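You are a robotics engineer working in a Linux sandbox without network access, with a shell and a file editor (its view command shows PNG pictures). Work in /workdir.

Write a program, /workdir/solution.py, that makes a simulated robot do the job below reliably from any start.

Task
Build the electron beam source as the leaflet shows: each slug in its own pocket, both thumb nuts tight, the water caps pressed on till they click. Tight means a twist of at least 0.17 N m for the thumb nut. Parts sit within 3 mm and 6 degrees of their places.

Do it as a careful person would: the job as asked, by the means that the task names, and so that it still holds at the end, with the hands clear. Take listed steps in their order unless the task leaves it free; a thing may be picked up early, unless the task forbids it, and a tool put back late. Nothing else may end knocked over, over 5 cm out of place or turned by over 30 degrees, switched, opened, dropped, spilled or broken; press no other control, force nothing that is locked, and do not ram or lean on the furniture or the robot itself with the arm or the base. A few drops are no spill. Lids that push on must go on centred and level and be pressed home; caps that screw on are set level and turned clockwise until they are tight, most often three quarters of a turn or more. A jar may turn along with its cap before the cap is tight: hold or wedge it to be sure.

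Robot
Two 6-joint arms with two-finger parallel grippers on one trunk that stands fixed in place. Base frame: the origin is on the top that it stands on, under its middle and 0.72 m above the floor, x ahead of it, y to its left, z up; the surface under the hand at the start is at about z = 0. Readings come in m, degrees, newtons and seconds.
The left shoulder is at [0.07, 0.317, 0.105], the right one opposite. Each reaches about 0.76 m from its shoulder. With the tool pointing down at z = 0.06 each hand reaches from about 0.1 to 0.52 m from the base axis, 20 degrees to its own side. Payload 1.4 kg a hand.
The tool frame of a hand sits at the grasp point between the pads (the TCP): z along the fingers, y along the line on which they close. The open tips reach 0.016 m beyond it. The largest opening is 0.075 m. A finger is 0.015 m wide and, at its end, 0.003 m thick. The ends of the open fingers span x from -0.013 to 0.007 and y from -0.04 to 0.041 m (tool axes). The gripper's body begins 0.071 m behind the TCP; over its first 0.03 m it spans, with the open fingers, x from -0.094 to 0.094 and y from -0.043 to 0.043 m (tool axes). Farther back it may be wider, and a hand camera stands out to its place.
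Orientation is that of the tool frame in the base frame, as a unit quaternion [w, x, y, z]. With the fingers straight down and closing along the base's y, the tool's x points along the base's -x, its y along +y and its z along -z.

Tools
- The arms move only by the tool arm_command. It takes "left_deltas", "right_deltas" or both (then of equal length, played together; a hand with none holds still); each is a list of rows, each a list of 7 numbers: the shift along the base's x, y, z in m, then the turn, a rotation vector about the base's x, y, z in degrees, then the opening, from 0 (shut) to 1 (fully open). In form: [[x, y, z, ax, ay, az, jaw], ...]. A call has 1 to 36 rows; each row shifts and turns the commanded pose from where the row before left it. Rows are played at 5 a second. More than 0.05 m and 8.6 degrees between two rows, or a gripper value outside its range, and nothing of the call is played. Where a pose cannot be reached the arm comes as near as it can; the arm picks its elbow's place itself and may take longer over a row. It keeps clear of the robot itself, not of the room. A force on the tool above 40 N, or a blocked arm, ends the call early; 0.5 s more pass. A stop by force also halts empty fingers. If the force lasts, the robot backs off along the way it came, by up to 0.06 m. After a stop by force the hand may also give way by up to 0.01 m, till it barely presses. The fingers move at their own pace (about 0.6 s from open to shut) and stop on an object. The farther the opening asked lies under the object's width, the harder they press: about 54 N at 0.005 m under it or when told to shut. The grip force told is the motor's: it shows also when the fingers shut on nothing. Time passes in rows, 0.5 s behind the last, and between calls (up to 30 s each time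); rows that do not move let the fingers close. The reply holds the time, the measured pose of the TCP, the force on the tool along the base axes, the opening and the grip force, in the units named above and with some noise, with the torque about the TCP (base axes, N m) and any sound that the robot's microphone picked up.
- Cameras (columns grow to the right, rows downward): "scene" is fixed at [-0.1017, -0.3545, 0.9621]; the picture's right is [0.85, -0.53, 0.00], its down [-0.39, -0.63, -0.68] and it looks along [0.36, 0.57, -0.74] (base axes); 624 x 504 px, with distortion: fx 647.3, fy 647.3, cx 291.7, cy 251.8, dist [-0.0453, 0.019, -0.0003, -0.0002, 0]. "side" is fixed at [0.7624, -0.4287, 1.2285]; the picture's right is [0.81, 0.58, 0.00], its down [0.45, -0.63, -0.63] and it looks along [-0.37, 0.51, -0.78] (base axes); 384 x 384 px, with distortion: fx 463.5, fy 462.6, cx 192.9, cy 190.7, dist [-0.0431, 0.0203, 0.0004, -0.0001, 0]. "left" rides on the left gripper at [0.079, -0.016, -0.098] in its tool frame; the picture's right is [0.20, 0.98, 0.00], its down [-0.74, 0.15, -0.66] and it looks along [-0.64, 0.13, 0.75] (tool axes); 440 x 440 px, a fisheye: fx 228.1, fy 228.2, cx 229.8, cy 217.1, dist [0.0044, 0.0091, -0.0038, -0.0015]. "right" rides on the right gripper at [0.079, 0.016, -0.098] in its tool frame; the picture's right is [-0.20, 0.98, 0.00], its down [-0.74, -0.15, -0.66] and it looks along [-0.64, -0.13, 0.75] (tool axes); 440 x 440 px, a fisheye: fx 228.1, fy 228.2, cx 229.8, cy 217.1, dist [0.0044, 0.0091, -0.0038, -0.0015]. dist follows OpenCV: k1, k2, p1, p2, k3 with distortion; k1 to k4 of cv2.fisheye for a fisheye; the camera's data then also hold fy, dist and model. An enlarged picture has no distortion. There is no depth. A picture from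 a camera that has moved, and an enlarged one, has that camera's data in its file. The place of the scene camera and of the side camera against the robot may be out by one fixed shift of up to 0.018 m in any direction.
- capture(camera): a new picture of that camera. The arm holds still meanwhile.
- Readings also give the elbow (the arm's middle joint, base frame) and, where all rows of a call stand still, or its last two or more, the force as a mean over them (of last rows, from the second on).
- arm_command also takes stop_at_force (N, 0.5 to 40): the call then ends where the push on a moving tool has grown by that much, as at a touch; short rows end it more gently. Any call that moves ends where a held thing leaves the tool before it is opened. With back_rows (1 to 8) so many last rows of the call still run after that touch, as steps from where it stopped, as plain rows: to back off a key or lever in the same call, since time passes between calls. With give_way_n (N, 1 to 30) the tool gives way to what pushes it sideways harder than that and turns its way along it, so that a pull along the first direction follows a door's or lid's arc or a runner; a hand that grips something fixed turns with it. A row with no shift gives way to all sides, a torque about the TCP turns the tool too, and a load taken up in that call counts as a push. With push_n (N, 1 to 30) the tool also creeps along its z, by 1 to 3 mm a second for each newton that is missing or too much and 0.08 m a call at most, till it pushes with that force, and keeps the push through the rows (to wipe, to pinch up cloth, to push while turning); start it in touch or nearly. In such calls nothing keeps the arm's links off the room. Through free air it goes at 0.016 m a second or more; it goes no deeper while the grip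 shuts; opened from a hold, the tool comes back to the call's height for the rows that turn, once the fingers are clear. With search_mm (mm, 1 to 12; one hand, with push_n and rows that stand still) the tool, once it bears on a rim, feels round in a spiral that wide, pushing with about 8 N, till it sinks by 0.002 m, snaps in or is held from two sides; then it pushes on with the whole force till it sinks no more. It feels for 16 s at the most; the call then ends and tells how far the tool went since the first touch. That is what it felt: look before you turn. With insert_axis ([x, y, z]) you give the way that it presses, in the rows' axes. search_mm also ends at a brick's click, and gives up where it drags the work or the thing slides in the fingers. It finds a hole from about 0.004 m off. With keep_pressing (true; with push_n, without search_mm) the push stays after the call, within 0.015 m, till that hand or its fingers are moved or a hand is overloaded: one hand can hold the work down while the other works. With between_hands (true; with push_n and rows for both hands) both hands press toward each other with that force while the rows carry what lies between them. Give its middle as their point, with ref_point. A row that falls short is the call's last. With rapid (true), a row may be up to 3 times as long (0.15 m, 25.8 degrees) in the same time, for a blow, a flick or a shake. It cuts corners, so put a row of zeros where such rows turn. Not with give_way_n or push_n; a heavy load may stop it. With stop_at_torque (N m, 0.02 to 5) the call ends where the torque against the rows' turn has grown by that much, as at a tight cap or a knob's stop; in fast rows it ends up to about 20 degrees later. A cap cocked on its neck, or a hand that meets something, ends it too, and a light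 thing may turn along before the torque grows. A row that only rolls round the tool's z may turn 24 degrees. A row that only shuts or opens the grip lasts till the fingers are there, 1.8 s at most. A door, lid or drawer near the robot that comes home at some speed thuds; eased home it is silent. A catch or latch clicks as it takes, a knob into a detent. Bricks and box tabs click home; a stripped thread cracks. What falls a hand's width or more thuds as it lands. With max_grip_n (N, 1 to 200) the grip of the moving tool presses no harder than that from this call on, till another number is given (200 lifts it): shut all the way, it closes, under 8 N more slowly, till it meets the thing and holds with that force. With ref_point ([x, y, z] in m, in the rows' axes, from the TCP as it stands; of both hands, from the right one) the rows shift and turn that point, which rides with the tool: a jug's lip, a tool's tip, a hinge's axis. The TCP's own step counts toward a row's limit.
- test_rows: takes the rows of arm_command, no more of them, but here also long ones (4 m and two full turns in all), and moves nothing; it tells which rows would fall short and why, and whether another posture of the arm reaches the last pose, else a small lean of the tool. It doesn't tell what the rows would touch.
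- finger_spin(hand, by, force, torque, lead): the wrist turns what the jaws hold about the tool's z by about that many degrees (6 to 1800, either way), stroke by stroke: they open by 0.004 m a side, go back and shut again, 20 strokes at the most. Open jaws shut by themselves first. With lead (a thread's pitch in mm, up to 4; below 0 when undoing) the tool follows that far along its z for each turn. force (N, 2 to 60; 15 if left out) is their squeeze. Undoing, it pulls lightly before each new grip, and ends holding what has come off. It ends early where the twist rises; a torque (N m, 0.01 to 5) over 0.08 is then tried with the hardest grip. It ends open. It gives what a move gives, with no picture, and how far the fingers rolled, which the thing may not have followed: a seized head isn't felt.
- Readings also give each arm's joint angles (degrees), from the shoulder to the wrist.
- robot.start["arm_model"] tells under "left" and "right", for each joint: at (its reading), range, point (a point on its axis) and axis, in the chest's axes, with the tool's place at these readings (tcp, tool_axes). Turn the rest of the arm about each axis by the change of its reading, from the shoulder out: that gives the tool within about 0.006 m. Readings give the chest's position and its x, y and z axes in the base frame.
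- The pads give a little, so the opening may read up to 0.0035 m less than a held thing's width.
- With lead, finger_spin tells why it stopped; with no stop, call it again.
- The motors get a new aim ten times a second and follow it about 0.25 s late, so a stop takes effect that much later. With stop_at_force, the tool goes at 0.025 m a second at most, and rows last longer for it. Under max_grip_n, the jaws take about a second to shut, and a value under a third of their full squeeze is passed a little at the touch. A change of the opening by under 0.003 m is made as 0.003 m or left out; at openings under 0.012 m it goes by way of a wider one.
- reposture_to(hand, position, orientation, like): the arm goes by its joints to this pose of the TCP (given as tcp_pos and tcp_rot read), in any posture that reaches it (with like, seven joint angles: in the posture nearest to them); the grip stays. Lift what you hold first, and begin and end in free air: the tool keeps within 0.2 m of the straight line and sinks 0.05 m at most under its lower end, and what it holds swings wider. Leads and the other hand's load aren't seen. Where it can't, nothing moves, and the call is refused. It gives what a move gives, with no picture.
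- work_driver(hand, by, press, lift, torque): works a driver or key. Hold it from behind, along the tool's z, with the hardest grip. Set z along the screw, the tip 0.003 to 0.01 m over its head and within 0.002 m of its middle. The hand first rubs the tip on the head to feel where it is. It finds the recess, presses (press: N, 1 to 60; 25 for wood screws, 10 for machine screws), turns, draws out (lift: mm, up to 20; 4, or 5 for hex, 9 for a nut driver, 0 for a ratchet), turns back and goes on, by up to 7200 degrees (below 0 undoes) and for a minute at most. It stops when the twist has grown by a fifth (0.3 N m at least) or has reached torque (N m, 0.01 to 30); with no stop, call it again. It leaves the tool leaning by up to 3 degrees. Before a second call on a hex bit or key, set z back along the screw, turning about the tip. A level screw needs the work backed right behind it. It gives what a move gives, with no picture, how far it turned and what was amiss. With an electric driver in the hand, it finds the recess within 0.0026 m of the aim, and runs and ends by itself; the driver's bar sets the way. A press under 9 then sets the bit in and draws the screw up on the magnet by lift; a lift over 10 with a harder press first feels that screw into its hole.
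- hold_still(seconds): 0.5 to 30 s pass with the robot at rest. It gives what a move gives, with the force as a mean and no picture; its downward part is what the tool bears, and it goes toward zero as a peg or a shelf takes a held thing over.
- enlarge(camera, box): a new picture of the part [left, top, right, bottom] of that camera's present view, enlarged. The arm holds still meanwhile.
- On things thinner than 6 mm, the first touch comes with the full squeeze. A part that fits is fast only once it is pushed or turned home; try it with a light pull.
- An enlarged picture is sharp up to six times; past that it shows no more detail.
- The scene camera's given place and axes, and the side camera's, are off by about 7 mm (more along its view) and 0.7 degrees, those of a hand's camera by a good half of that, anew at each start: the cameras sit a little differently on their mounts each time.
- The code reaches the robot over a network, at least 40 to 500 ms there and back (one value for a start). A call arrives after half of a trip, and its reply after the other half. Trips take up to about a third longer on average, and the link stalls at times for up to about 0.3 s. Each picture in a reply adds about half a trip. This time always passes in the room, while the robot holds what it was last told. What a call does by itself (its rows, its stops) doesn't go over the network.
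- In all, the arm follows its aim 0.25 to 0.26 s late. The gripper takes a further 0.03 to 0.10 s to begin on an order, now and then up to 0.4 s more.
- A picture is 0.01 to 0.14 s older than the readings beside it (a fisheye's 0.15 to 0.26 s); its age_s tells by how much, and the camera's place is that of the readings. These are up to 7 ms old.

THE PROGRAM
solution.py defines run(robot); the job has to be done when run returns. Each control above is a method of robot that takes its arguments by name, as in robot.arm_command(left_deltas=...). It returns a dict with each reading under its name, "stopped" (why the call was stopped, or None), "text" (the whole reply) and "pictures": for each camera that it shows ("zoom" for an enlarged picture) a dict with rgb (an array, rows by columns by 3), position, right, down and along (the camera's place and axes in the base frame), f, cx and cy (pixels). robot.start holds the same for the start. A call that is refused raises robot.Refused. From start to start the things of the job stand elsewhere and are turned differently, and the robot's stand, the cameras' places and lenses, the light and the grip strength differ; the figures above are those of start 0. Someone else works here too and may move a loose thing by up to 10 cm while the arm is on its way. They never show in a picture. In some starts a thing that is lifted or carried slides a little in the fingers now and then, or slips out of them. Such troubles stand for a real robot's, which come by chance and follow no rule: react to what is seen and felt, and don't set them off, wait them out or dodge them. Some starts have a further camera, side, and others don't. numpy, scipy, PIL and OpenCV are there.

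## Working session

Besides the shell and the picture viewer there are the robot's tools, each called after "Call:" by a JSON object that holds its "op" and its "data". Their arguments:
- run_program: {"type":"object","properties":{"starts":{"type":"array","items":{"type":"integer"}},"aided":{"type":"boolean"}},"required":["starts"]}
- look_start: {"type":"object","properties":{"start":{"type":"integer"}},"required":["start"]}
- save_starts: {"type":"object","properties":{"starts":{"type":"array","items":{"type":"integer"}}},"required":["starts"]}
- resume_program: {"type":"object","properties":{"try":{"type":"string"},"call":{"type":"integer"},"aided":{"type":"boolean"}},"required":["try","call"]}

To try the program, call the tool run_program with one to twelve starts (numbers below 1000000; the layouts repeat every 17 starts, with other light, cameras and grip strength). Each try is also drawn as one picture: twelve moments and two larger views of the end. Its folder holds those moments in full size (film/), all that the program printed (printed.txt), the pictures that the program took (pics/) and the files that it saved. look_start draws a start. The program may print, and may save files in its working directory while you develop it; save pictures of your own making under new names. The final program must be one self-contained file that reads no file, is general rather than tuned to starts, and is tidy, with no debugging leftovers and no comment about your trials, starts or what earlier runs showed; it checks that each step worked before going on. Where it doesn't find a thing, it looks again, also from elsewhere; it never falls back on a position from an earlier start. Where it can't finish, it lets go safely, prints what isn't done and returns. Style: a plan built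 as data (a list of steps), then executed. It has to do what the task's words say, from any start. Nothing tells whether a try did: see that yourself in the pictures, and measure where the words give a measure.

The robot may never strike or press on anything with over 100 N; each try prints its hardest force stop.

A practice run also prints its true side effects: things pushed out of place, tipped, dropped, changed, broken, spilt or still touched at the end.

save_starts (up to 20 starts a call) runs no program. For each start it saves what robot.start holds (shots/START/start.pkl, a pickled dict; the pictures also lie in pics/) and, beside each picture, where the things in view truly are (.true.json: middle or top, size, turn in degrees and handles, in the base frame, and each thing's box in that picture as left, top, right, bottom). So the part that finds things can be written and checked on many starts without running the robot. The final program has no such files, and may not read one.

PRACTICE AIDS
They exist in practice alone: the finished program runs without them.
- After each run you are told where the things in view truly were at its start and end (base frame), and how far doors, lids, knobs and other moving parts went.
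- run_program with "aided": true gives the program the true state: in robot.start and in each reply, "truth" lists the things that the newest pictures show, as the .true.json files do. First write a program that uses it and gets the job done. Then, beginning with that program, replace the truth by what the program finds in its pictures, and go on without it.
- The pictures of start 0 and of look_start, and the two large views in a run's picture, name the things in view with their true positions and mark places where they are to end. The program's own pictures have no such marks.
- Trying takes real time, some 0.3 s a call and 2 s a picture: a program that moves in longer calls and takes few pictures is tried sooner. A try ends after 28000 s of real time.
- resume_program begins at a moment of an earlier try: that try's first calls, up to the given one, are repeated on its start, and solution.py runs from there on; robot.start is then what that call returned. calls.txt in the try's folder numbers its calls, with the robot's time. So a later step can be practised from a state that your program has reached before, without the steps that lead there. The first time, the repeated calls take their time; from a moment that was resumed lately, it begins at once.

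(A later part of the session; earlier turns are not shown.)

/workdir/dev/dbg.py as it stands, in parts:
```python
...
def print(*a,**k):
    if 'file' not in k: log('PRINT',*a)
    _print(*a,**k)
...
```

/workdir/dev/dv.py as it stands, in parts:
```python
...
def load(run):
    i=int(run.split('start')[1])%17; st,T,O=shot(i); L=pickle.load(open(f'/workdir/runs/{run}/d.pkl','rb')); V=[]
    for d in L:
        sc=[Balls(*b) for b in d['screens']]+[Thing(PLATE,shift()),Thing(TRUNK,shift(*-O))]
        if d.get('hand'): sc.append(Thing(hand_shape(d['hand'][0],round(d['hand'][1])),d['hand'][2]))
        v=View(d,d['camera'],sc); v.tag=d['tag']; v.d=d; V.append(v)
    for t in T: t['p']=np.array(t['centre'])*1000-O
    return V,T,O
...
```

```bash
cd /workdir/dev; cat > tt.py <<'E'
import pickle,sys,numpy as np
ORG={0:(345,325),14:(345,325),4:(345,225),7:(345,225),9:(345,225),10:(295,175),1:(345,25),15:(345,25),16:(345,25),5:(345,-25),6:(295,-25),2:(345,-75),3:(345,-75),8:(345,-75),12:(345,-75),13:(295,-75),11:(245,-75)}
if __name__=='__main__':
  for run in sys.argv[1:]:
    L=pickle.load(open(f'/workdir/runs/{run}/d.pkl','rb')); O=np.r_[ORG[int(run.split('start')[1])%17],0]
    T=[d['truth'] for d in L if d['truth']]
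    best={}
    for t in T[-40:]:
        for o in t:
            p=np.array(o['centre'])*1000-O
            if abs(p[0])<120 and abs(p[1])<105: best[(o['name'],round(p[0]/15),round(p[1]/15))]=(p.round().tolist(),o['yaw'],o['tilt'])
    print(run); [print('  ',k[0],v) for k,v in sorted(best.items())]
E
python tt.py 020_start0 020_start1; sed -n '/^\[138 /,/^\[150 /p' ../runs/020_start0/log.txt | cut -c1-200
```

```text
020_start0
   alumina slug ([-11.0, -25.0, 59.0], 85.0, 0)
   ceramic insulator ([-93.0, -26.0, 21.0], 43.0, 0)
   ceramic insulator ([-93.0, 26.0, 21.0], -43.0, 0)
   chromia slug ([39.0, 25.0, 59.0], -75.0, 4)
   copper slug ([-10.0, 26.0, 59.0], 146.0, 1)
   crucible liner ([-10.0, -25.0, 51.0], 88.0, 0)
   crucible liner ([-10.0, 25.0, 51.0], -104.0, 1)
   crucible liner ([40.0, -25.0, 51.0], -168.0, 3)
   crucible liner ([40.0, 25.0, 51.0], -153.0, 4)
   divider cross ([14.0, 0.0, 68.0], -90.0, 0)
   emitter block ([-93.0, 0.0, 37.0], 90.0, 0)
   nitride slug ([39.0, -23.0, 59.0], -38.0, 3)
   pole piece ([15.0, -85.0, 45.0], -90.0, 0)
   pole piece ([15.0, 85.0, 45.0], -90.0, 0)
   thumb nut ([-93.0, -26.0, 51.0], 61.0, 0)
   thumb nut ([-93.0, 26.0, 51.0], -83.0, 0)
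020_start1
   chromia slug ([39.0, 26.0, 59.0], 106.0, 0)
   crucible liner ([-10.0, -25.0, 52.0], 64.0, 0)
   crucible liner ([-11.0, 25.0, 52.0], -128.0, 0)
   crucible liner ([39.0, -25.0, 51.0], 90.0, 1)
   crucible liner ([39.0, 25.0, 52.0], 88.0, 0)
   nitride slug ([40.0, -24.0, 59.0], 162.0, 1)
[138 t230]  fit locate LINER 0.88 sh0.80 [ 0.3 -0.1 -0.1 -3.3 -0.1  0.4] at [ 40.3 -25.1  43. ]
[138 t230] LOCATE liner [ 0.3 -0.1 -0.1 -3.3 -0.1  0.4] 0.88 0.8
[138 t230] STATE 2 138
[138 t230] LEG liner left cost 21 hold 20 from [107.7 285.5   0. ] to [-10.  -25.   43.1] j [39. 44. 64. 50. -0.  4.] [  1.  -8. 124.  43.  -3.  -2.]
[140 t235]  fit confirm LINER 0.94 sh1.00 [-0.2  0.2 -1.4  0.2  0.1 -0. ] at [107.5 285.7  -1.4]
[142 t237]  fit confirm LINER 0.89 sh1.00 [ 0.9  0.3  0.2  0.3 -0.   3.4] at [108.8 286.1   0.1]
[143 t239] PRINT liner: the left hand is held up by something
[145 t243] LEG liner left cost 22 hold 0 from [-145.3  -38.5    0. ] to [-10.  -25.   43.1] j [  4. -17. 142.  55.  -2.  26.] [  1.  11. 105.  64.  -2.  -2.]
[147 t248]  fit confirm LINER 0.93 sh1.00 [-1.2 -1.2  0.1 -0.1  0.2 -0.7] at [-146.5  -39.6    0.1]
[149 t251]  fit confirm LINER 0.88 sh1.00 [-0.2  0.2  0.1 -0.   0.1 -0.3] at [-146.3  -39.3    0.1]
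[156 t263]  fit look_at_plate PLATE 0.81 sh0.70 [-0.5 -0.8 -1.2 -0.1  0.1 -0.2] at [-0.5 -0.8 -1.2]
[157 t263]  fit inspect_load LINER 0.90 sh0.92 [ 0.3  0.5  0.3 -0.1 -0.1  0. ] at [ -9.2 -22.8  70.7]
[164 t271]  fit look_at_plate PLATE 0.82 sh0.65 [-0.4  1.3 -0.1  0.1 -0.   0.3] at [-0.4  1.3 -0.1]
[165 t271]  fit inspect_load LINER 0.94 sh0.92 [ 0.   0.  -0.1 -0.   0.   0. ] at [-11.2 -25.7  55.6]
[172 t281] STOP arm_command stopped in row 6 (left hand): the force on the tool changed by as much as was asked; the commanded pose now li
[172 t281] TEXT {'stopped in row 6 (left hand)': "the force on the tool changed by as much as was asked; the commanded pose now lies on the row's line, as far along as the tool got"} 
[172 t281] GAP liner -0.4
[176 t285]  fit look_at_plate PLATE 0.82 sh0.71 [-0.7 -0.4 -0.4 -0.1  0.1 -0.1] at [-0.7 -0.4 -0.4]
[177 t285]  fit locate LINER 0.95 sh0.89 [-0.3  0.2  0.2  0.2 -0.1  0.1] at [-10.3 -24.8  43.3]
[177 t285] LOCATE liner [-0.3  0.2  0.2  0.2 -0.1  0.1] 0.95 0.89
[177 t285] STATE 3 177
[177 t285] LEG liner left cost 22 hold 20 from [108.6 285.8  -0.1] to [-10.   25.   43.1] j [ 40.  45.  63.  52.  -9. -22.] [ 11.  -7. 124.  43.  -1.   3.]
[179 t290]  fit confirm LINER 0.93 sh1.00 [-1.1 -0.1 -0.9 -0.2  0.   1.6] at [107.5 285.7  -1. ]
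[181 t293]  fit confirm LINER 0.89 sh1.00 [ 0.   0.8 -0.4  0.  -0.  -0.4] at [107.8 286.9  -0.5]
[194 t313]  fit look_at_plate PLATE 0.75 sh0.65 [ 1.1  0.3  0.2  0.1 -0.1 -0.1] at [1.1 0.3 0.2]
[195 t313]  fit inspect_load LINER 0.79 sh0.91 [ 0.7  0.7  1.8 -0.1  0.1  0.1] at [-10.   24.8  65.8]
[200 t319]  fit look_at_plate PLATE 0.76 sh0.56 [ 0.   0.3 -0.1  0.  -0.  -0. ] at [ 0.   0.3 -0.1]
[201 t319]  fit inspect_load LINER 0.79 sh0.91 [-0. -0.  0.  0.  0. -0.] at [-10.4  24.8  55.8]
[208 t329] STOP arm_command stopped in row 5 (left hand): the force on the tool changed by as much as was asked; the commanded pose now li
[208 t329] TEXT {'stopped in row 5 (left hand)': "the force on the tool changed by as much as was asked; the commanded pose now lies on the row's line, as far along as the tool got"} 
[208 t329] GAP liner 0.4
[212 t333]  fit look_at_plate PLATE 0.76 sh0.68 [ 0.8 -0.8  0.5 -0.1 -0.1 -0.1] at [ 0.8 -0.8  0.5]
[213 t333]  fit locate LINER 0.87 sh0.86 [ 0.1 -0.   0.5 -0.   0.1 -0. ] at [-9.9 25.  43.6]
[213 t333] LOCATE liner [ 0.1 -0.1  0.5  0.   0.1 -0. ] 0.87 0.86
[213 t333] STATE 4 213
[213 t333] LEG green slug left cost 18 hold 10 from [ -1.6 133.3   0. ] to [40. 25. 47.] j [ 30.  15. 109.  46.  -2.   0.] [  9.  13. 100.  57.  -4. -10.]
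[215 t337]  fit confirm SLUG 0.80 sh1.00 [-0.2  0.8  0.1  0.1  0.1 -2.6] at [ -1.8 134.1   0.1]
[217 t339]  fit confirm SLUG 0.84 sh1.00 [ 0.4 -0.5  0.2  0.3  0.1  0.1] at [ -1.3 133.6   0.2]
[231 t359]  fit look_at_plate PLATE 0.80 sh0.60 [ 0.1 -0.8 -0.9 -0.1  0.  -0.1] at [ 0.1 -0.8 -0.9]
[232 t359]  fit inspect_load SLUG 0.90 sh0.70 [ 0.9  0.5 -0.1  0.  -0.7 -0.1] at [39.6 26.  77. ]
[239 t367]  fit look_at_plate PLATE 0.79 sh0.61 [-0.1  0.5 -0.1  0.  -0.   0.1] at [-0.1  0.5 -0.1]
[240 t367]  fit inspect_load SLUG 0.88 sh0.70 [ 0.2  0.  -0.2 -0.  -0.   0.2] at [39.8 24.1 63.7]
[247 t378] GAP green slug -0.3
[251 t382]  fit look_at_plate PLATE 0.80 sh0.64 [ 0.  -0.6 -0.2 -0.1 -0.  -0.1] at [ 0.  -0.6 -0.2]
[252 t382]  fit locate SLUG 0.86 sh0.85 [-1.  -0.4  0.3 -3.   2.4  0. ] at [39.  24.6 47.3]
[252 t382] LOCATE green slug [-1.  -0.4  0.3 -3.   2.4  0. ] 0.86 0.85
[252 t382] STATE 5 252
[252 t382] LEG yellow slug left cost 22 hold 20 from [ 40.7 338.3   0. ] to [ 40. -25.  47.] j [49. 41. 70. 49. -3. -2.] [  4.   8. 106.  57. -20. -63.]
[254 t387]  fit confirm SLUG 0.90 sh1.00 [-0.6  0.8 -0.1  0.7  0.1  0.2] at [ 40.1 339.1  -0.1]
[256 t389]  fit confirm SLUG 0.93 sh1.00 [-1.1  2.   0.   0.1  0.  -2.7] at [ 39.  340.6  -0. ]
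[268 t409]  fit look_at_plate PLATE 0.80 sh0.53 [ 0.3 -1.6 -0.7 -0.3  0.  -0.2] at [ 0.3 -1.6 -0.7]
[269 t409]  fit inspect_load SLUG 0.86 sh0.73 [ 1.1 -0.6  0.6 -0.4 -0.1  0.1] at [ 38.7 -23.1  75.7]
[276 t417]  fit look_at_plate PLATE 0.81 sh0.53 [-0.   1.  -0.4  0.   0.   0.3] at [-0.   1.  -0.4]
[277 t417]  fit inspect_load SLUG 0.85 sh0.71 [ 0.2 -0.3 -0.3 -0.  -0.  -0. ] at [ 39.7 -25.6  63.7]
[282 t425] GAP yellow slug 0.1
[286 t429]  fit look_at_plate PLATE 0.81 sh0.56 [ 0.4  0.3 -0.1 -0.  -0.1 -0. ] at [ 0.4  0.3 -0.1]
[287 t429]  fit locate SLUG 0.95 sh0.81 [-0.4  1.1  0.  -2.9 -0.   0. ] at [ 39.6 -23.9  47. ]
[287 t429] LOCATE yellow slug [-1.2  0.2  0.  -1.4 -2.5  0. ] 0.95 0.81
[287 t429] STATE 6 287
[287 t429] LEG white slug left cost 26 hold 20 from [-141.6  115.     0. ] to [-10. -25.  47.] j [ 40. -11. 135.  58.  18.  95.] [  1.  -8. 123.  45.  -3.  -2.]
[289 t437]  fit confirm SLUG 0.89 sh1.00 [-3.4  0.8  0.6  0.4  0.3  0.1] at [-145.   115.8    0.6]
[291 t440]  fit confirm SLUG 0.88 sh1.00 [ 0.6  0.5  0.5  0.2  0.2 -4.2] at [-144.1  115.6    0.6]
[299 t455]  fit look_at_plate PLATE 0.77 sh0.66 [ 0.2 -1.  -0.3 -0.1  0.  -0.3] at [ 0.2 -1.  -0.3]
[300 t455]  fit inspect_load SLUG 0.82 sh0.70 [ 0.4  0.6  0.3  0.1 -0.4 -0.1] at [-12.5 -22.7  76.5]
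[304 t460]  fit look_at_plate PLATE 0.77 sh0.61 [ 0.5  0.3  0.2  0.  -0.1  0.1] at [0.5 0.3 0.2]
[305 t460]  fit inspect_load SLUG 0.80 sh0.70 [ 0.1  0.  -0.  -0.  -0.1  0. ] at [-10.8 -25.5  64.2]
[312 t470] STOP arm_command stopped in row 7 (left hand): the force on the tool changed by as much as was asked; the commanded pose now li
[312 t470] TEXT {'stopped in row 7 (left hand)': "the force on the tool changed by as much as was asked; the commanded pose now lies on the row's line, as far along as the tool got"} 
[312 t470] GAP white slug -0.2
[316 t474]  fit look_at_plate PLATE 0.77 sh0.69 [ 0.3  1.1  0.3  0.1 -0.1  0.2] at [0.3 1.1 0.3]
[317 t474]  fit locate SLUG 0.91 sh0.79 [-1.1 -0.3  0.2 -0.   0.2  0. ] at [-11.1 -25.3  47.2]
[317 t474] LOCATE white slug [-1.1 -0.3  0.2 -0.   0.2  0. ] 0.91 0.79
[317 t474] STATE 7 317
[317 t474] LEG orange slug left cost 25 hold 30 from [-28.9 324.9   0. ] to [-10.  25.  47.] j [ 54.  20. 105.  25.   1.   4.] [ 17. -14. 130.  38. -17. -29.]
[319 t480]  fit confirm SLUG 0.87 sh1.00 [ 0.3  2.9  1.2  1.2 -0.1 -0.1] at [-28.6 327.8   1.2]
[321 t482]  fit confirm SLUG 0.90 sh1.00 [-0.4  1.6  0.5  0.1 -0.1 -0.1] at [-29.7 327.8   0.5]
[332 t499]  fit look_at_plate PLATE 0.74 sh0.62 [ 1.  -0.8  0.9 -0.  -0.2 -0.3] at [ 1.  -0.8  0.9]
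[333 t499]  fit inspect_load SLUG 0.86 sh0.70 [ 1.3  0.3  0.7 -0.1  0.2  0.2] at [-10.1  28.8  75.6]
[340 t507]  fit look_at_plate PLATE 0.76 sh0.60 [ 0.2  1.8 -0.   0.2 -0.   0.2] at [ 0.2  1.8 -0. ]
[341 t507]  fit inspect_load SLUG 0.85 sh0.69 [ 0.2  0.1 -0.1  0.2 -0.2 -0.3] at [-9.7 25.8 64.9]
[345 t514] STOP arm_command stopped in row 6 (left hand): the force on the tool changed by as much as was asked; the commanded pose now li
[345 t514] TEXT {'stopped in row 6 (left hand)': "the force on the tool changed by as much as was asked; the commanded pose now lies on the row's line, as far along as the tool got"} 
[345 t514] GAP orange slug 0.3
[349 t518]  fit look_at_plate PLATE 0.76 sh0.62 [ 0.4 -0.2  0.5 -0.1 -0.1  0. ] at [ 0.4 -0.2  0.5]
[350 t518]  fit locate SLUG 0.86 sh0.76 [ 0.2  1.3  0.4 -0.2 -0.8 -0. ] at [-9.8 26.3 47.4]
[350 t518] LOCATE orange slug [-0.2  1.3  0.4  0.  -0.8 -0. ] 0.86 0.76
[350 t518] STATE 8 350
[350 t518] LEG cross left cost 17 hold 0 from [-35.4 231.6   0. ] to [15.  0. 42.] j [52. 26. 89. 64. -2. 48.] [ 5. 16. 93. 70. -2. -6.]
[352 t524]  fit confirm CROSS 0.82 sh1.00 [-2.1  1.1  0.5  0.1  0.3  0.4] at [-37.4 232.7   0.5]
[354 t526]  fit confirm CROSS 0.80 sh1.00 [-0.   0.1  0.4  0.   0.1  0. ] at [-37.2 232.7   0.4]
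[360 t539]  fit look_at_plate PLATE 0.81 sh0.68 [-1.3 -0.7 -0.8 -0.1  0.2 -0.1] at [-1.3 -0.7 -0.8]
[361 t539]  fit inspect_load CROSS 0.78 sh0.78 [-0.8  0.6  1.1  0.3 -0.8 -0.5] at [16.2  1.  77.6]
[368 t548]  fit look_at_plate PLATE 0.81 sh0.63 [-1.2  0.2 -0.2  0.   0.2  0.1] at [-1.2  0.2 -0.2]
[369 t548]  fit inspect_load CROSS 0.81 sh0.78 [-0.  -0.   0.1  0.  -0.  -0. ] at [15.3 -0.8 64.7]
[376 t558] STOP arm_command stopped in row 8 (left hand): the force on the tool changed by as much as was asked; the commanded pose now li
[376 t558] TEXT {'stopped in row 8 (left hand)': "the force on the tool changed by as much as was asked; the commanded pose now lies on the row's line, as far along as the tool got"} 
[376 t558] GAP cross 0.6
[380 t562]  fit look_at_plate PLATE 0.82 sh0.67 [-1.   0.9 -0.4  0.1  0.1  0.1] at [-1.   0.9 -0.4]
[381 t562]  fit locate CROSS 0.82 sh0.94 [-0.9 -0.1  0.3  0.1  0.1  0. ] at [14.1 -0.1 42.3]
[381 t562] LOCATE cross [-0.9 -0.1  0.3  0.1  0.1  0. ] 0.82 0.94
[381 t562] STATE 9 381
[381 t562] LEG pole piece left cost 19 hold 10 from [ 110.1 -179.4    5. ] to [15. 85. 12.] j [-20.  33.  76.  61.   1.  19.] [ 21.  10. 106.  54.  -6. -21.]
[383 t567]  fit confirm POLE 0.91 sh0.69 [-0.5 -0.6 -2.2  0.2  0.4 -0.2] at [ 109.6 -180.     2.8]
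[385 t570]  fit confirm POLE 0.92 sh0.69 [-0.1 -0.5 -1.   0.1  0.  -0.2] at [ 110.7 -181.     3.8]
[393 t585]  fit look_at_plate PLATE 0.75 sh0.62 [ 0.3  1.2 -0.4  0.1 -0.   0.1] at [ 0.3  1.2 -0.4]
[394 t585]  fit inspect_load POLE 0.78 sh0.63 [ 0.1  0.7 -0.1 -0.1  0.2  0. ] at [12.  84.6 54.8]
[399 t591]  fit look_at_plate PLATE 0.71 sh0.53 [ 0.5 -0.5  0.4 -0.1 -0.1 -0.1] at [ 0.5 -0.5  0.4]
[400 t591]  fit inspect_load POLE 0.84 sh0.64 [ 0.1 -0.  -0.2 -0.1 -0.1  0. ] at [14.  85.4 29.1]
[402 t595] STOP arm_command stopped in row 8 (left hand): the force on the tool changed by as much as was asked; the commanded pose now li
[402 t595] TEXT {'stopped in row 8 (left hand)': "the force on the tool changed by as much as was asked; the commanded pose now lies on the row's line, as far along as the tool got"} 
[402 t595] GAP pole piece -0.6
[406 t600]  fit look_at_plate PLATE 0.74 sh0.64 [ 0.2  0.3 -0.3  0.  -0.   0. ] at [ 0.2  0.3 -0.3]
[407 t600]  fit locate POLE 0.83 sh0.67 [-0.4  0.1  0.3 -0.2  0.1 -0.1] at [14.6 85.1 12.3]
[407 t600] LOCATE pole piece [-0.4  0.1  0.3 -0.2  0.1 -0.1] 0.83 0.67
[407 t600] STATE 10 407
[407 t600] LEG pole piece left cost 40 hold 20 from [ 110.1 -249.4    5. ] to [-190.  305.    0.] j [-30.  34.  75.  53.   8.  27.] [ 73.  15. 102.  57.  17.  75.]
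[409 t607]  fit confirm POLE 0.86 sh0.67 [-0.5  0.6 -2.1  0.2 -0.   0.1] at [ 109.6 -248.8    2.9]
[411 t609]  fit confirm POLE 0.86 sh0.68 [ 0.6  0.1 -0.3 -0.1 -0.2 -0.1] at [ 110.9 -249.3    4.5]
[419 t626]  fit inspect_load POLE 0.93 sh0.61 [-0.6 -0.2 -0.6  0.2 -0.5 -0. ] at [-188.2  303.4   51.2]
[423 t633] STOP arm_command stopped in row 3 (left hand): the force on the tool changed by as much as was asked; the commanded pose now li
[423 t633] TEXT {'stopped in row 3 (left hand)': "the force on the tool changed by as much as was asked; the commanded pose now lies on the row's line, as far along as the tool got"} 
[427 t637]  fit confirm POLE 0.86 sh1.00 [-1.4 -0.5  2.2  0.6  0.4  0.2] at [-191.4  304.5    2.2]
[427 t637] LEG pole piece left cost 17 hold 0 from [-191.1  302.7    0.3] to [ 15. -85.  12.] j [ 68.  16. 103.  61.  -2. -99.] [-9. 16. 99. 63. -2.  8.]
[429 t645]  fit confirm POLE 0.84 sh1.00 [ 3.  -0.7  0.3  0.1 -0.1 -0.4] at [-188.   302.1    0.6]
[431 t647]  fit confirm POLE 0.81 sh1.00 [0.2 0.8 0.6 0.2 0.  0.1] at [-188.   302.6    0.9]
[440 t668]  fit look_at_plate PLATE 0.81 sh0.55 [-2.  -0.6 -1.  -0.   0.4  0. ] at [-2.  -0.6 -1. ]
[441 t668]  fit inspect_load POLE 0.80 sh0.61 [-0.2  0.5  0.5 -0.1 -0.1 -0.1] at [ 15.9 -81.5  53.8]
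[446 t675]  fit look_at_plate PLATE 0.79 sh0.51 [-1.2  1.1  0.2  0.1  0.2  0.2] at [-1.2  1.1  0.2]
[447 t675]  fit inspect_load POLE 0.80 sh0.60 [-0.2 -0.1  0.4  0.   0.1 -0.1] at [ 15.6 -86.2  31.1]
[450 t680] STOP arm_command stopped in row 6 (left hand): the force on the tool changed by as much as was asked; the commanded pose now li
[450 t680] TEXT {'stopped in row 6 (left hand)': "the force on the tool changed by as much as was asked; the commanded pose now lies on the row's line, as far along as the tool got"} 
[450 t680] GAP pole piece -0.4
[454 t684]  fit look_at_plate PLATE 0.81 sh0.55 [-0.9  0.4 -0.4  0.   0.2 -0. ] at [-0.9  0.4 -0.4]
[455 t684]  fit locate POLE 0.74 sh0.62 [ 1.9  1.2 -2.3  0.5 -1.  -0.3] at [ 16.9 -83.8   9.7]
[455 t684] LOCATE pole piece [ 1.9  1.2 -2.3  0.5 -1.  -0.3] 0.74 0.62
[455 t684] PRINT pole piece: the pole piece sits 3 mm and 1 degrees off
[457 t688] LEG pole piece left cost 26 hold 30 from [ 16.9 -83.8   9.7] to [ 15. -85.  12.] j [-13. -11. 132.  29.   5.  10.] [-13. -11. 131.  31.   4.  10.]
[459 t691]  fit confirm POLE 0.74 sh0.69 [ 0.7 -1.7  0.8 -0.2  0.5 -0.2] at [ 17.7 -85.5  10.5]
[461 t693]  fit confirm POLE 0.84 sh0.69 [-2.6 -0.4  1.3 -0.3  0.6  0.3] at [ 14.9 -85.5  11.1]
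[470 t705]  fit look_at_plate PLATE 0.72 sh0.59 [ 0.6 -0.1 -0.3  0.1 -0.  -0.2] at [ 0.6 -0.1 -0.3]
[471 t705]  fit inspect_load POLE 0.80 sh0.70 [ 1.2  0.6  1.  -0.3 -0.   0. ] at [  6.6 -83.   53.8]
[478 t714]  fit look_at_plate PLATE 0.70 sh0.56 [ 0.2  0.1  0.3  0.  -0.   0. ] at [0.2 0.1 0.3]
< truncated lines 167-492 >
...0.2] at [-0.5  0.8 -0.6]
[1183 t1892]  fit locate CAP 0.66 sh1.00 [-0.1  2.   2.9  0.2 -0.2 -0.1] at [99.9 37.  42.7]
[1183 t1892]  fit locate CAP 0.64 sh1.00 [-1.3  6.9  8.3  3.9  1.5  0.7] at [98.7 41.9 48.1]
[1183 t1892] LOCATE blue cap [-1.5  1.3  2.9  0.3  0.  -0.1] 0.66 1.0
[1183 t1892] PRINT blue cap: the blue cap sits 4 mm and 0 degrees off
[1185 t1896] LEG blue cap left cost 21 hold 0 from [99.9 37.  42.7] to [100.   35.   39.8] j [ 16.  24.  89.  66.  -2. 103.] [  3.  29.  82.  69.  -2. -79.]
[1187 t1904]  fit confirm CAP 0.63 sh1.00 [ 0.9 -2.5  0.2 -1.1 -0.1  9. ] at [100.8  34.5  43. ]
[1189 t1907]  fit confirm CAP 0.62 sh1.00 [ 0.4 -0.8  0.2 -0.2 -0.  13.2] at [101.2  34.3  43. ]
[1189 t1907] PRINT blue cap: the hand cannot reach there
[1191 t1910] LEG blue cap left cost 21 hold 10 from [101.1  34.4  42.8] to [100.   35.   39.8] j [12. 26. 84. 63.  5. 54.] [  8.  27.  84.  68. -12. -84.]
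[1193 t1914]  fit confirm CAP 0.69 sh1.00 [ -1.5  -2.3  -0.1  -0.1   0.5 -10.6] at [99.6 32.1 42.7]
[1195 t1916]  fit confirm CAP 0.72 sh1.00 [-0.9 -0.6  0.2  0.9 -0.1  0.7] at [99.4 31.8 43. ]
[1204 t1929] TEXT {'heard': 'pop'} heard: pop
[1206 t1935]  fit look_at_plate PLATE 0.76 sh0.47 [-0.4 -0.8 -0.4 -0.1  0.1 -0.1] at [-0.4 -0.8 -0.4]
[1207 t1935]  fit inspect_load CAP 0.73 sh0.66 [ 0.3 -0.6 -0.  -0.6 -0.9 -0.5] at [101.1  36.2  72.9]
[1212 t1940]  fit look_at_plate PLATE 0.75 sh0.44 [ 0.1 -0.1  0.1  0.1  0.   0. ] at [ 0.1 -0.1  0.1]
[1213 t1940]  fit inspect_load CAP 0.76 sh0.67 [ 0.1 -0.2 -0.2 -0.2 -0.6 -0.3] at [99.7 35.8 60.3]
[1220 t1950] STOP arm_command stopped in row 7 (left hand): the force on the tool changed by as much as was asked; the commanded pose now li
[1220 t1950] TEXT {'stopped in row 7 (left hand)': "the force on the tool changed by as much as was asked; the commanded pose now lies on the row's line, as far along as the tool got"} 
[1220 t1950] GAP blue cap 4.6
[1220 t1950] CAP 0.0], [0.0, 1.0, 0.0], [0.0, 0.0, 1.0]]
stopped in row 7 (left hand): the force on the tool changed by as much as was asked; the commanded pose now lies on the row's line, as far along as the tool got
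[1224 t1955]  fit look_at_plate PLATE 0.75 sh0.43 [-0.3  0.2 -0.1  0.1  0.1  0. ] at [-0.3  0.2 -0.1]
[1225 t1955]  fit locate CAP 0.76 sh1.00 [-0.7  1.5  3.7  0.2 -0.3 -0.1] at [99.3 36.5 43.5]
[1225 t1955] LOCATE blue cap [-1.6 -0.3  3.7  0.4  0.1 -0.1] 0.76 1.0
[1227 t1958]  fit look_at_plate PLATE 0.71 sh0.41 [-0.2  0.3 -0.1  0.1  0.1 -0.1] at [-0.2  0.3 -0.1]
[1232 t1965] PRESS [-1.4 -0.9 22.1] [0.47, 0.02, 1.49] {'stopped': None, 'time': 1964.8}
[1233 t1966] PRESS [-2.7 -0.7 21.6] [1.31, -0.97, 6.45] {'stopped': None, 'time': 1966.2}
[1234 t1968] PRESS [-2.8 -0.5 21.1] [0.83, -1.14, 9.69] {'stopped': None, 'time': 1967.5}
[1235 t1969] PRESS [-2.9 -0.4 20.6] [0.38, -2.1, 14.18] {'stopped': None, 'time': 1968.9}
[1236 t1970] TEXT {'heard': 'snap'} heard: snap
[1236 t1970] PRESS [-2.6 -0.9 19.3] [-1.22, -2.35, 15.42] {'stopped': None, 'time': 1970.3, 'heard': 'snap'}
[1237 t1972] PRESS [-2.8 -1.  18.8] [-0.46, -3.19, 20.0] {'stopped': None, 'time': 1971.6}
[1238 t1973] PRESS [-2.6 -0.9 18.3] [-1.02, -3.61, 22.09] {'stopped': None, 'time': 1973.0}
[1239 t1974] PRESS [-2.8 -2.4 16.7] [-1.83, -4.42, 24.7] {'stopped': None, 'time': 1974.4}
[1240 t1976] PRESS [-3.3 -2.8 14.4] [-1.72, -5.03, 26.29] {'stopped': None, 'time': 1975.8}
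[1241 t1977] PRESS [-3.1 -3.2 12.3] [-2.11, -5.17, 27.76] {'stopped': None, 'time': 1977.1}
[1242 t1978] PRESS [-3.1 -3.2 11.9] [-2.48, -5.82, 31.19] {'stopped': None, 'time': 1978.5}
[1243 t1980] PRESS [-3.7 -3.3 11.4] [-2.55, -6.5, 36.12] {'stopped': None, 'time': 1979.9}
[1245 t1982]  fit look_at_plate PLATE 0.73 sh0.42 [-0.7  0.4 -0.4 -0.   0.1  0.2] at [-0.7  0.4 -0.4]
[1246 t1982]  fit locate CAP 0.65 sh1.00 [-0.2  2.1  3.3  0.3 -0.2 -0.1] at [99.8 37.1 43.1]
[1246 t1982]  fit locate CAP 0.63 sh1.00 [-1.5  6.9  8.5  4.   1.6  0.3] at [98.5 41.9 48.3]
[1246 t1982] LOCATE blue cap [-2.1  0.3  3.3  0.3  0.2 -0.1] 0.65 1.0
[1246 t1982] PRINT blue cap: the blue cap sits 4 mm and 0 degrees off
[1248 t1986] LEG blue cap left cost 22 hold 10 from [99.8 37.1 43.1] to [100.   35.   39.8] j [  -1.   21.   95.   61.    8. -105.] [ -1.  27.  88.  66.   8. -90.]
[1250 t1988]  fit confirm CAP 0.71 sh1.00 [ 0.7 -0.9  1.   1.5 -0.2  1.6] at [100.4  36.1  44.1]
[1252 t1991]  fit confirm CAP 0.68 sh1.00 [-0.1  1.4  0.2  0.9  0.3  0.4] at [99.9 36.3 43.4]
[1257 t1999] TEXT {'heard': 'pop'} heard: pop
[1259 t2001]  fit look_at_plate PLATE 0.71 sh0.49 [-0.2 -0.2 -0.6 -0.   0.   0.2] at [-0.2 -0.2 -0.6]
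[1260 t2001]  fit inspect_load CAP 0.71 sh0.67 [ 0.3 -1.7 -0.4 -2.8 -1.4  0.8] at [101.3  33.8  71.4]
[1267 t2009]  fit look_at_plate PLATE 0.69 sh0.46 [-0.6 -1.5  0.  -0.1  0.2 -0.2] at [-0.6 -1.5  0. ]
[1268 t2009]  fit inspect_load CAP 0.68 sh0.65 [ 0.  -0.2 -0.5  0.  -0.3  0.1] at [100.3  36.8  60.9]
[1268 t2009]  fit inspect_load CAP 0.67 sh0.65 [ 0.1 -0.4 -1.1  0.2 -0.1  0. ] at [100.4  36.6  60.3]
[1268 t2009]  fit inspect_load CAP 0.67 sh0.65 [ 0.1 -0.4 -1.1  0.2 -0.1 -0. ] at [100.4  36.6  60.3]
[1271 t2015] STOP arm_command stopped in row 7 (left hand): the force on the tool changed by as much as was asked; the commanded pose now li
[1271 t2015] TEXT {'stopped in row 7 (left hand)': "the force on the tool changed by as much as was asked; the commanded pose now lies on the row's line, as far along as the tool got"} 
[1271 t2015] GAP blue cap 5.1
[1271 t2015] CAP 0.0], [0.0, 1.0, 0.0], [0.0, 0.0, 1.0]]
stopped in row 7 (left hand): the force on the tool changed by as much as was asked; the commanded pose now lies on the row's line, as far along as the tool got
[1275 t2019]  fit look_at_plate PLATE 0.70 sh0.49 [-0.8  1.8  0.2  0.3  0.1  0.1] at [-0.8  1.8  0.2]
[1276 t2019]  fit locate CAP 0.70 sh1.00 [-0.4  1.5  4.3 -0.1 -0.2 -0.1] at [99.6 36.5 44.1]
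[1276 t2019]  fit locate CAP 0.67 sh1.00 [-0.9  3.4  7.   2.7  0.3  3.5] at [99.1 38.4 46.8]
[1276 t2019] LOCATE blue cap [-1.5 -0.4  4.3  0.2 -0.1 -0.1] 0.7 1.0
[1278 t2022]  fit look_at_plate PLATE 0.76 sh0.42 [ 0.4  0.3 -0.3 -0.  -0.  -0. ] at [ 0.4  0.3 -0.3]
[1286 t2033] PRESS [-1.2 -0.1 22.6] [0.69, 0.09, 0.44] {'stopped': None, 'time': 2032.9}
[1287 t2034] PRESS [-1.7 -0.1 21.6] [1.05, -0.81, 7.23] {'stopped': None, 'time': 2034.2}
[1288 t2036] PRESS [-2.5 -0.1 21. ] [0.91, -1.24, 10.29] {'stopped': None, 'time': 2035.6}
[1289 t2037] PRESS [-3.1 -0.3 20.5] [0.68, -2.31, 14.33] {'stopped': None, 'time': 2037.0}
[1290 t2038] TEXT {'heard': 'snap'} heard: snap
[1290 t2038] PRESS [-2.5 -0.4 19.3] [-0.82, -2.69, 14.91] {'stopped': None, 'time': 2038.4, 'heard': 'snap'}
[1291 t2040] PRESS [-2.6 -0.5 18.8] [0.18, -3.23, 19.95] {'stopped': None, 'time': 2039.7}
[1292 t2041] PRESS [-2.5 -0.8 18.2] [-1.29, -3.8, 23.42] {'stopped': None, 'time': 2041.1}
[1293 t2042] PRESS [-2.6 -2.  16.6] [-1.75, -3.88, 24.57] {'stopped': None, 'time': 2042.5}
[1294 t2044] PRESS [-2.6 -2.4 15.2] [-2.08, -4.43, 26.28] {'stopped': None, 'time': 2043.8}
[1295 t2045] PRESS [-2.7 -2.9 12.8] [-1.78, -4.71, 26.77] {'stopped': None, 'time': 2045.2}
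[1296 t2047] PRESS [-2.9 -2.7 12. ] [-2.86, -5.4, 30.18] {'stopped': None, 'time': 2046.6}
[1297 t2048] PRESS [-3.  -2.7 11.5] [-3.62, -6.25, 34.31] {'stopped': None, 'time': 2048.0}
[1299 t2050]  fit look_at_plate PLATE 0.74 sh0.41 [-0.4  0.2 -0.4 -0.   0.1  0.1] at [-0.4  0.2 -0.4]
[1300 t2050]  fit locate CAP 0.66 sh1.00 [-0.2  2.   3.2 -0.  -0.3 -0.1] at [99.8 37.  43. ]
[1300 t2050]  fit locate CAP 0.63 sh1.00 [-1.3  7.2  8.8  3.6  1.   0.1] at [98.7 42.2 48.6]
[1300 t2050] LOCATE blue cap [-2.  -0.2  3.2  0.3 -0.  -0.1] 0.66 1.0
[1300 t2050] PRINT blue cap: the blue cap sits 4 mm and 0 degrees off
[1302 t2054] LEG blue cap left cost 24 hold 20 from [99.8 37.  43. ] to [100.   35.   39.8] j [ 8. 22. 90. 59. 16. 65.] [ 7. 23. 90. 59. 16. 66.]
[1304 t2061]  fit confirm CAP 0.75 sh1.00 [-0.4 -3.3  0.3 -0.2  0.2  2. ] at [99.4 33.7 43.4]
[1306 t2063]  fit confirm CAP 0.73 sh1.00 [ 0.3 -2.5 -0.   0.3  0.1  0.2] at [99.9 31.4 43.1]
[1311 t2071] TEXT {'heard': 'pop'} heard: pop
[1313 t2073]  fit look_at_plate PLATE 0.71 sh0.42 [-0.1  0.7  0.1  0.2  0.   0.1] at [-0.1  0.7  0.1]
[1314 t2073]  fit inspect_load CAP 0.69 sh0.65 [ 0.1  0.6 -0.4  1.6 -0.1 -0.2] at [99.3 35.1 70.5]
[1314 t2073]  fit inspect_load CAP 0.69 sh0.65 [ 0.2  1.1 -0.8  1.5 -0.6  0.4] at [99.4 35.6 70.1]
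[1314 t2073]  fit inspect_load CAP 0.69 sh0.65 [ 0.2  1.2 -0.9  1.6 -0.5  0.1] at [99.4 35.7 70.1]
[1321 t2081]  fit look_at_plate PLATE 0.72 sh0.40 [-0.2 -1.  -0.2 -0.1  0.  -0.1] at [-0.2 -1.  -0.2]
[1322 t2081]  fit inspect_load CAP 0.70 sh0.65 [-0.   0.1  0.   0.4  0.3 -0.3] at [100.6  35.   61.6]
[1322 t2081]  fit inspect_load CAP 0.69 sh0.65 [-0.   0.1 -0.   0.4  0.3 -0.3] at [100.6  35.   61.6]
[1322 t2081]  fit inspect_load CAP 0.69 sh0.65 [-0.   0.1 -0.   0.4  0.3 -0.3] at [100.6  35.   61.6]
[1329 t2092] STOP arm_command stopped in row 7 (left hand): the force on the tool changed by as much as was asked; the commanded pose now li
[1329 t2092] TEXT {'stopped in row 7 (left hand)': "the force on the tool changed by as much as was asked; the commanded pose now lies on the row's line, as far along as the tool got"} 
[1329 t2092] GAP blue cap 3.7
[1329 t2092] CAP 0.0], [0.0, 1.0, 0.0], [0.0, 0.0, 1.0]]
stopped in row 7 (left hand): the force on the tool changed by as much as was asked; the commanded pose now lies on the row's line, as far along as the tool got
[1333 t2096]  fit look_at_plate PLATE 0.70 sh0.39 [-0.1  1.1  0.3  0.1  0.   0.1] at [-0.1  1.1  0.3]
[1334 t2096]  fit locate CAP 0.77 sh1.00 [-0.4 -1.5  3.2  1.2 -0.1  0.4] at [99.6 33.5 43. ]
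[1334 t2096] LOCATE blue cap [-1.5  0.   3.2  0.2 -1.2  0.4] 0.77 1.0
[1336 t2100]  fit look_at_plate PLATE 0.75 sh0.49 [-0.6  0.3  0.1 -0.   0.1  0.2] at [-0.6  0.3  0.1]
[1340 t2105] PRESS [-3.2  1.  21.9] [1.1, 1.18, 7.16] {'stopped': None, 'time': 2105.3}
[1341 t2107] PRESS [-3.6  0.9 21.4] [0.92, 1.16, 9.16] {'stopped': None, 'time': 2106.7}
[1342 t2108] PRESS [-4.   1.  20.7] [0.12, 1.51, 11.56] {'stopped': None, 'time': 2108.1}
[1343 t2110] TEXT {'heard': 'snap'} heard: snap
[1343 t2110] PRESS [-3.5  0.9 19.5] [-1.18, 1.24, 12.24] {'stopped': None, 'time': 2109.5, 'heard': 'snap'}
[1344 t2111] PRESS [-4.1  1.1 18.8] [-1.33, 2.7, 19.63] {'stopped': None, 'time': 2110.8}
[1345 t2112] PRESS [-4.2  1.2 18.3] [-1.94, 2.97, 22.87] {'stopped': None, 'time': 2112.2}
[1346 t2114] PRESS [-4.7  1.4 17.5] [-2.38, 3.35, 23.88] {'stopped': None, 'time': 2113.6}
[1347 t2115] PRESS [-5.   2.4 15.9] [-2.91, 3.22, 26.02] {'stopped': None, 'time': 2114.9}
[1348 t2116] PRESS [-5.2  2.7 13.6] [-3.21, 3.45, 26.54] {'stopped': None, 'time': 2116.3}
[1349 t2118] PRESS [-5.7  2.6 12.4] [-3.54, 4.19, 28.33] {'stopped': None, 'time': 2117.7}
[1350 t2119] PRESS [-5.9  2.6 11.8] [-4.77, 4.21, 31.14] {'stopped': None, 'time': 2119.1}
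[1351 t2120] PRESS [-6.   2.5 11.4] [-5.87, 4.6, 34.58] {'stopped': None, 'time': 2120.4}
[1353 t2122]  fit look_at_plate PLATE 0.74 sh0.45 [-0.8 -1.3 -0.7 -0.1  0.2 -0.2] at [-0.8 -1.3 -0.7]
[1354 t2122]  fit locate CAP 0.68 sh1.00 [ 1.2 -1.5  3.  -0.8 -0.5  0.2] at [101.2  33.5  42.8]
[1354 t2122]  fit locate CAP 0.62 sh1.00 [ 3.4 -6.4  8.4 -4.6 -1.7 -2.8] at [103.4  28.6  48.2]
[1354 t2122] LOCATE blue cap [-1.2 -1.6  3.  -0.7  0.7  0.2] 0.68 1.0
[1354 t2122] PRINT blue cap: the blue cap sits 3 mm and 1 degrees off
[1356 t2126] LEG blue cap left cost 25 hold 20 from [101.2  33.5  42.8] to [100.   35.   39.8] j [ 25.  22.  98.  58. -23.  95.] [ 25.  29.  87.  66. -22.  79.]
[1358 t2129]  fit confirm CAP 0.74 sh1.00 [-0.1  2.   0.9  0.4 -0.3  0.1] at [101.1  35.5  43.7]
[1360 t2131]  fit confirm CAP 0.74 sh1.00 [ 0.9 -1.2  0.9 -0.3 -0.5 -0.3] at [101.2  33.9  43.7]
[1363 t2137] TEXT {'heard': 'pop'} heard: pop
[1365 t2139]  fit look_at_plate PLATE 0.71 sh0.50 [-1.3 -0.6 -0.2 -0.   0.3 -0.1] at [-1.3 -0.6 -0.2]
[1366 t2139]  fit inspect_load CAP 0.72 sh0.73 [-0.6  1.2  0.   0.7  0.2  0. ] at [100.   38.2  73.6]
[1373 t2148]  fit look_at_plate PLATE 0.72 sh0.47 [-0.7 -0.1 -0.1 -0.   0.2  0. ] at [-0.7 -0.1 -0.1]
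[1374 t2148]  fit inspect_load CAP 0.70 sh0.73 [ 0.   0.  -0.2 -0.1 -0.2 -0.1] at [101.   34.6  61.6]
[1380 t2157] STOP arm_command stopped in row 7 (left hand): the force on the tool changed by as much as was asked; the commanded pose now li
[1380 t2157] TEXT {'stopped in row 7 (left hand)': "the force on the tool changed by as much as was asked; the commanded pose now lies on the row's line, as far along as the tool got"} 
[1380 t2157] GAP blue cap 5.1
[1380 t2157] CAP 0.0], [0.0, 1.0, 0.0], [0.0, 0.0, 1.0]]
stopped in row 7 (left hand): the force on the tool changed by as much as was asked; the commanded pose now lies on the row's line, as far along as the tool got
[1384 t2161]  fit look_at_plate PLATE 0.71 sh0.44 [-0.8 -0.7  0.4 -0.1  0.2 -0. ] at [-0.8 -0.7  0.4]
[1385 t2161]  fit locate CAP 0.70 sh1.00 [ 1.3 -1.   4.1 -1.2 -2.   0.6] at [101.3  34.   43.9]
[1385 t2161]  fit locate CAP 0.71 sh1.00 [ 1.7 -1.4  6.3 -1.  -1.9 -3.9] at [101.7  33.6  46.1]
[1385 t2161] LOCATE blue cap [-1.8 -1.2  6.3 -1.6  1.5 -3.9] 0.71 1.0
[1387 t2165]  fit look_at_plate PLATE 0.77 sh0.47 [ 0.8 -0.3 -0.5 -0.1 -0.1 -0. ] at [ 0.8 -0.3 -0.5]
[1395 t2176] PRESS [-1.6 -1.4 25.3] [0.01, 0.12, 0.43] {'stopped': None, 'time': 2176.0}
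[1396 t2177] PRESS [-1.1 -0.7 23. ] [0.39, 0.16, 0.86] {'stopped': None, 'time': 2177.4}
[1397 t2179] PRESS [-1.8 -0.6 22.2] [0.67, 1.44, 8.38] {'stopped': None, 'time': 2178.7}
[1398 t2180] PRESS [-1.9 -0.9 21.8] [-0.53, 1.74, 11.03] {'stopped': None, 'time': 2180.1}
[1399 t2182] TEXT {'heard': 'snap'} heard: snap
[1399 t2182] PRESS [-2.1 -0.4 20. ] [-1.73, 2.85, 16.36] {'stopped': None, 'time': 2181.5, 'heard': 'snap'}
[1400 t2183] PRESS [-2.  -0.4 19.6] [-1.98, 3.02, 18.31] {'stopped': None, 'time': 2182.9}
[1401 t2184] PRESS [-2.1 -0.3 19.3] [-2.41, 3.2, 19.98] {'stopped': None, 'time': 2184.2}
[1402 t2186] PRESS [-1.9  0.1 18.4] [-3.85, 3.38, 24.75] {'stopped': None, 'time': 2185.6}
[1403 t2187] PRESS [-2.   1.6 16.1] [-4.75, 3.09, 25.58] {'stopped': None, 'time': 2187.0}
[1404 t2188] PRESS [-1.9  1.7 13.4] [-4.34, 3.8, 25.68] {'stopped': None, 'time': 2188.4}
[1405 t2190] PRESS [-1.9  1.5 12.9] [-6.26, 3.43, 26.91] {'stopped': None, 'time': 2189.8}
[1406 t2191] PRESS [-2.4  2.3 12.1] [-5.85, 5.6, 33.68] {'stopped': None, 'time': 2191.1}
[1408 t2193]  fit look_at_plate PLATE 0.75 sh0.39 [-1.  -0.3 -0.2 -0.   0.2 -0. ] at [-1.  -0.3 -0.2]
[1409 t2193]  fit locate CAP 0.62 sh1.00 [ 1.4 -1.1  3.2 -1.1 -1.   1.1] at [101.4  33.9  43. ]
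[1409 t2193]  fit locate CAP 0.62 sh1.00 [ 3.8 -4.3  7.3 -4.2 -3.4 -5.1] at [103.8  30.7  47.1]
[1409 t2193] LOCATE blue cap [-1.4 -1.1  3.2 -0.7  1.4  1.1] 0.62 1.0
[1409 t2193] PRINT blue cap: the blue cap sits 4 mm and 2 degrees off
[1409 t2193] PRINT gave up too many tries
```

```bash
cd /workdir; awk -F'[][ ]' '$2>=627 && $2<=857' runs/020_start0/log.txt | grep "STROKE\|PULL\|STOP" | sed 's/\[(\[.*//; s/stopped in row/row/; s/; the commanded.*//' | cut -c1-170; grep -n "" runs/020_start0/calls.txt | sed -n 700,712p | cut -c1-200
```

```text
[627 t944] STOP arm_command row 5 (left hand): the force on the tool changed by as much as was asked
[636 t960] STROKE 84 5.6 [0.1, 0.03, 0.05] 23.7 54.1 [-93.4  25.3  71. ] [0.2, -0.5, 0.1] 
[641 t973] STROKE 83 5.1 [0.06, -0.26, 0.05] 23.3 53.8 [-93.3  25.1  70.1] [-1.5, -0.6, 0.2] 
[645 t984] STROKE 83 4.5 [-0.02, -0.03, 0.06] 23.3 54.1 [-93.2  24.6  70.2] [1.0, -1.2, 4.3] 
[652 t999] STROKE 83 3.9 [-0.11, -0.02, 0.03] 23.7 53.9 [-92.9  24.3  69.5] [-0.7, 1.5, 0.0] 
[657 t1012] STROKE 83 3.4 [0.14, 0.1, 0.0] 23.7 53.7 [-93.3  24.8  68.8] [2.1, -1.3, -0.1] 
[662 t1024] STROKE 83 2.8 [0.06, -0.01, 0.03] 23.3 54.0 [-93.2  25.2  68.9] [0.3, -1.6, -0.8] 
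[667 t1036] STROKE 83 2.2 [0.03, -0.15, 0.03] 23.3 54.1 [-93.1  25.6  67.1] [-0.3, -0.1, 0.1] 
[671 t1046] STROKE 83 1.7 [-0.01, 0.18, 0.05] 23.7 54.2 [-92.9  25.2  67.4] [1.8, -0.3, 0.4] 
[676 t1058] STROKE 83 1.1 [0.02, 0.17, 0.01] 23.7 54.2 [-93.4  26.3  66.8] [2.1, -1.6, 5.3] 
[681 t1071] STROKE 83 0.5 [-0.13, 0.22, -0.01] 23.7 54.0 [-92.9  24.9  66.3] [2.4, -0.2, 1.3] 
[686 t1083] STROKE 80 -0.0 [0.14, -0.28, 0.4] 22.9 53.4 [-93.5  26.1  65.2] [-0.9, -3.3, 4.0] 
[693 t1096] STOP arm_command row 11 (left hand): the held thing left the tool
[693 t1096] STROKE -13 -0.3 [0.04, 0.02, 0.04] 0.0 40.2 [-80.1  34.3  65.1] [2.3, 1.1, 0.5] 
[697 t1101] PULL [0.0, -0.04, -0.03, 0.0, -0.06] 0.05 
[702 t1109] STOP arm_command row 3 (left hand): the torque grew by the amount asked
[702 t1109] STROKE -118 -0.5 [-0.17, 0.22, -0.28] 23.7 53.5 [-93.4  26.4  65.5] [2.9, 1.3, 0.2] 
[712 t1123] PULL [0.0, 0.17, 0.22, 0.32, 0.26, 0.19, 0.13, 0.13, 0.19, 0.34, 0.46] 0.05 
[737 t1167] STOP arm_command row 5 (right hand): the force on the tool changed by as much as was asked
[768 t1219] STOP arm_command row 5 (left hand): the force on the tool changed by as much as was asked
[775 t1232] STROKE 83 5.5 [0.01, 0.04, 0.05] 23.3 53.5 [-93.4 -26.8  71. ] [0.6, -1.0, 1.2] 
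[780 t1242] STOP arm_command row 4 (left hand): the torque grew by the amount asked
[780 t1242] STROKE -93 5.3 [-0.05, 0.14, 0.02] 23.3 53.8 [-93.  -25.6  71.2] [2.2, -0.2, -0.8] 
[784 t1247] PULL [0.0, 0.0, -0.03, 0.02, 0.0] 0.05 
[789 t1258] STROKE 83 4.7 [0.09, -0.1, 0.0] 23.3 54.0 [-93.6 -27.   70.3] [0.5, -0.4, 0.2] 
[795 t1271] STROKE 83 4.2 [0.11, -0.12, 0.05] 23.3 53.6 [-93.6 -27.   69.4] [1.8, 2.0, -6.0] 
[799 t1282] STROKE 83 3.6 [0.04, 0.29, 0.02] 23.7 54.1 [-93.6 -26.9  69.1] [1.6, -0.5, 0.6] 
[803 t1293] STROKE 83 3.0 [-0.1, -0.11, 0.04] 23.7 53.5 [-93.5 -27.2  68.6] [-1.0, 2.2, -0.2] 
[808 t1305] STROKE 83 2.5 [-0.02, 0.19, 0.02] 23.3 54.3 [-93.5 -26.5  68.1] [1.5, -2.1, 5.9] 
[813 t1318] STROKE 83 1.9 [-0.14, -0.06, 0.03] 22.9 54.2 [-93.6 -26.3  67.5] [0.8, 0.9, -0.1] 
[818 t1330] STROKE 82 1.4 [-0.01, -0.32, 0.03] 23.7 54.0 [-93.3 -27.   66.8] [-0.2, 0.3, -0.6] 
[824 t1343] STROKE 83 0.8 [0.04, 0.18, 0.03] 23.7 54.5 [-93.5 -27.5  66. ] [1.5, -1.2, 0.6] 
[829 t1355] STROKE 83 0.2 [0.07, 0.06, 0.05] 23.7 53.6 [-93.7 -25.5  66.6] [0.8, -1.9, 0.7] 
[834 t1367] STROKE 82 -0.3 [-0.01, 0.0, 0.1] 20.4 53.8 [-92.  -35.3  65.5] [0.4, -6.3, 6.0] 
[841 t1383] STROKE 78 -0.9 [0.09, 0.05, 0.58] 23.3 53.7 [-93.6 -25.8  65.1] [1.4, -1.1, 0.4] 
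[847 t1393] STOP arm_command row 2 (left hand): the torque grew by the amount asked
[847 t1393] STROKE -119 -1.0 [0.0, 0.26, -0.2] 23.7 54.5 [-92.7 -26.3  65.9] [1.6, -0.7, 1.2] 
[853 t1401] PULL [0.0, 0.21, 0.16, 0.15, 0.14, 0.23, 0.42] 0.04 
700:700 1106.6 s arm_command
701:701 1107.9 s arm_command
702:702 1109.2 s arm_command
703:703 1110.5 s arm_command
704:704 1111.9 s arm_command
705:705 1113.3 s arm_command
706:706 1114.7 s arm_command
707:707 1116.0 s arm_command
708:708 1117.4 s arm_command
709:709 1118.8 s arm_command
710:710 1120.2 s arm_command
711:711 1121.5 s arm_command
712:712 1122.9 s arm_command
```

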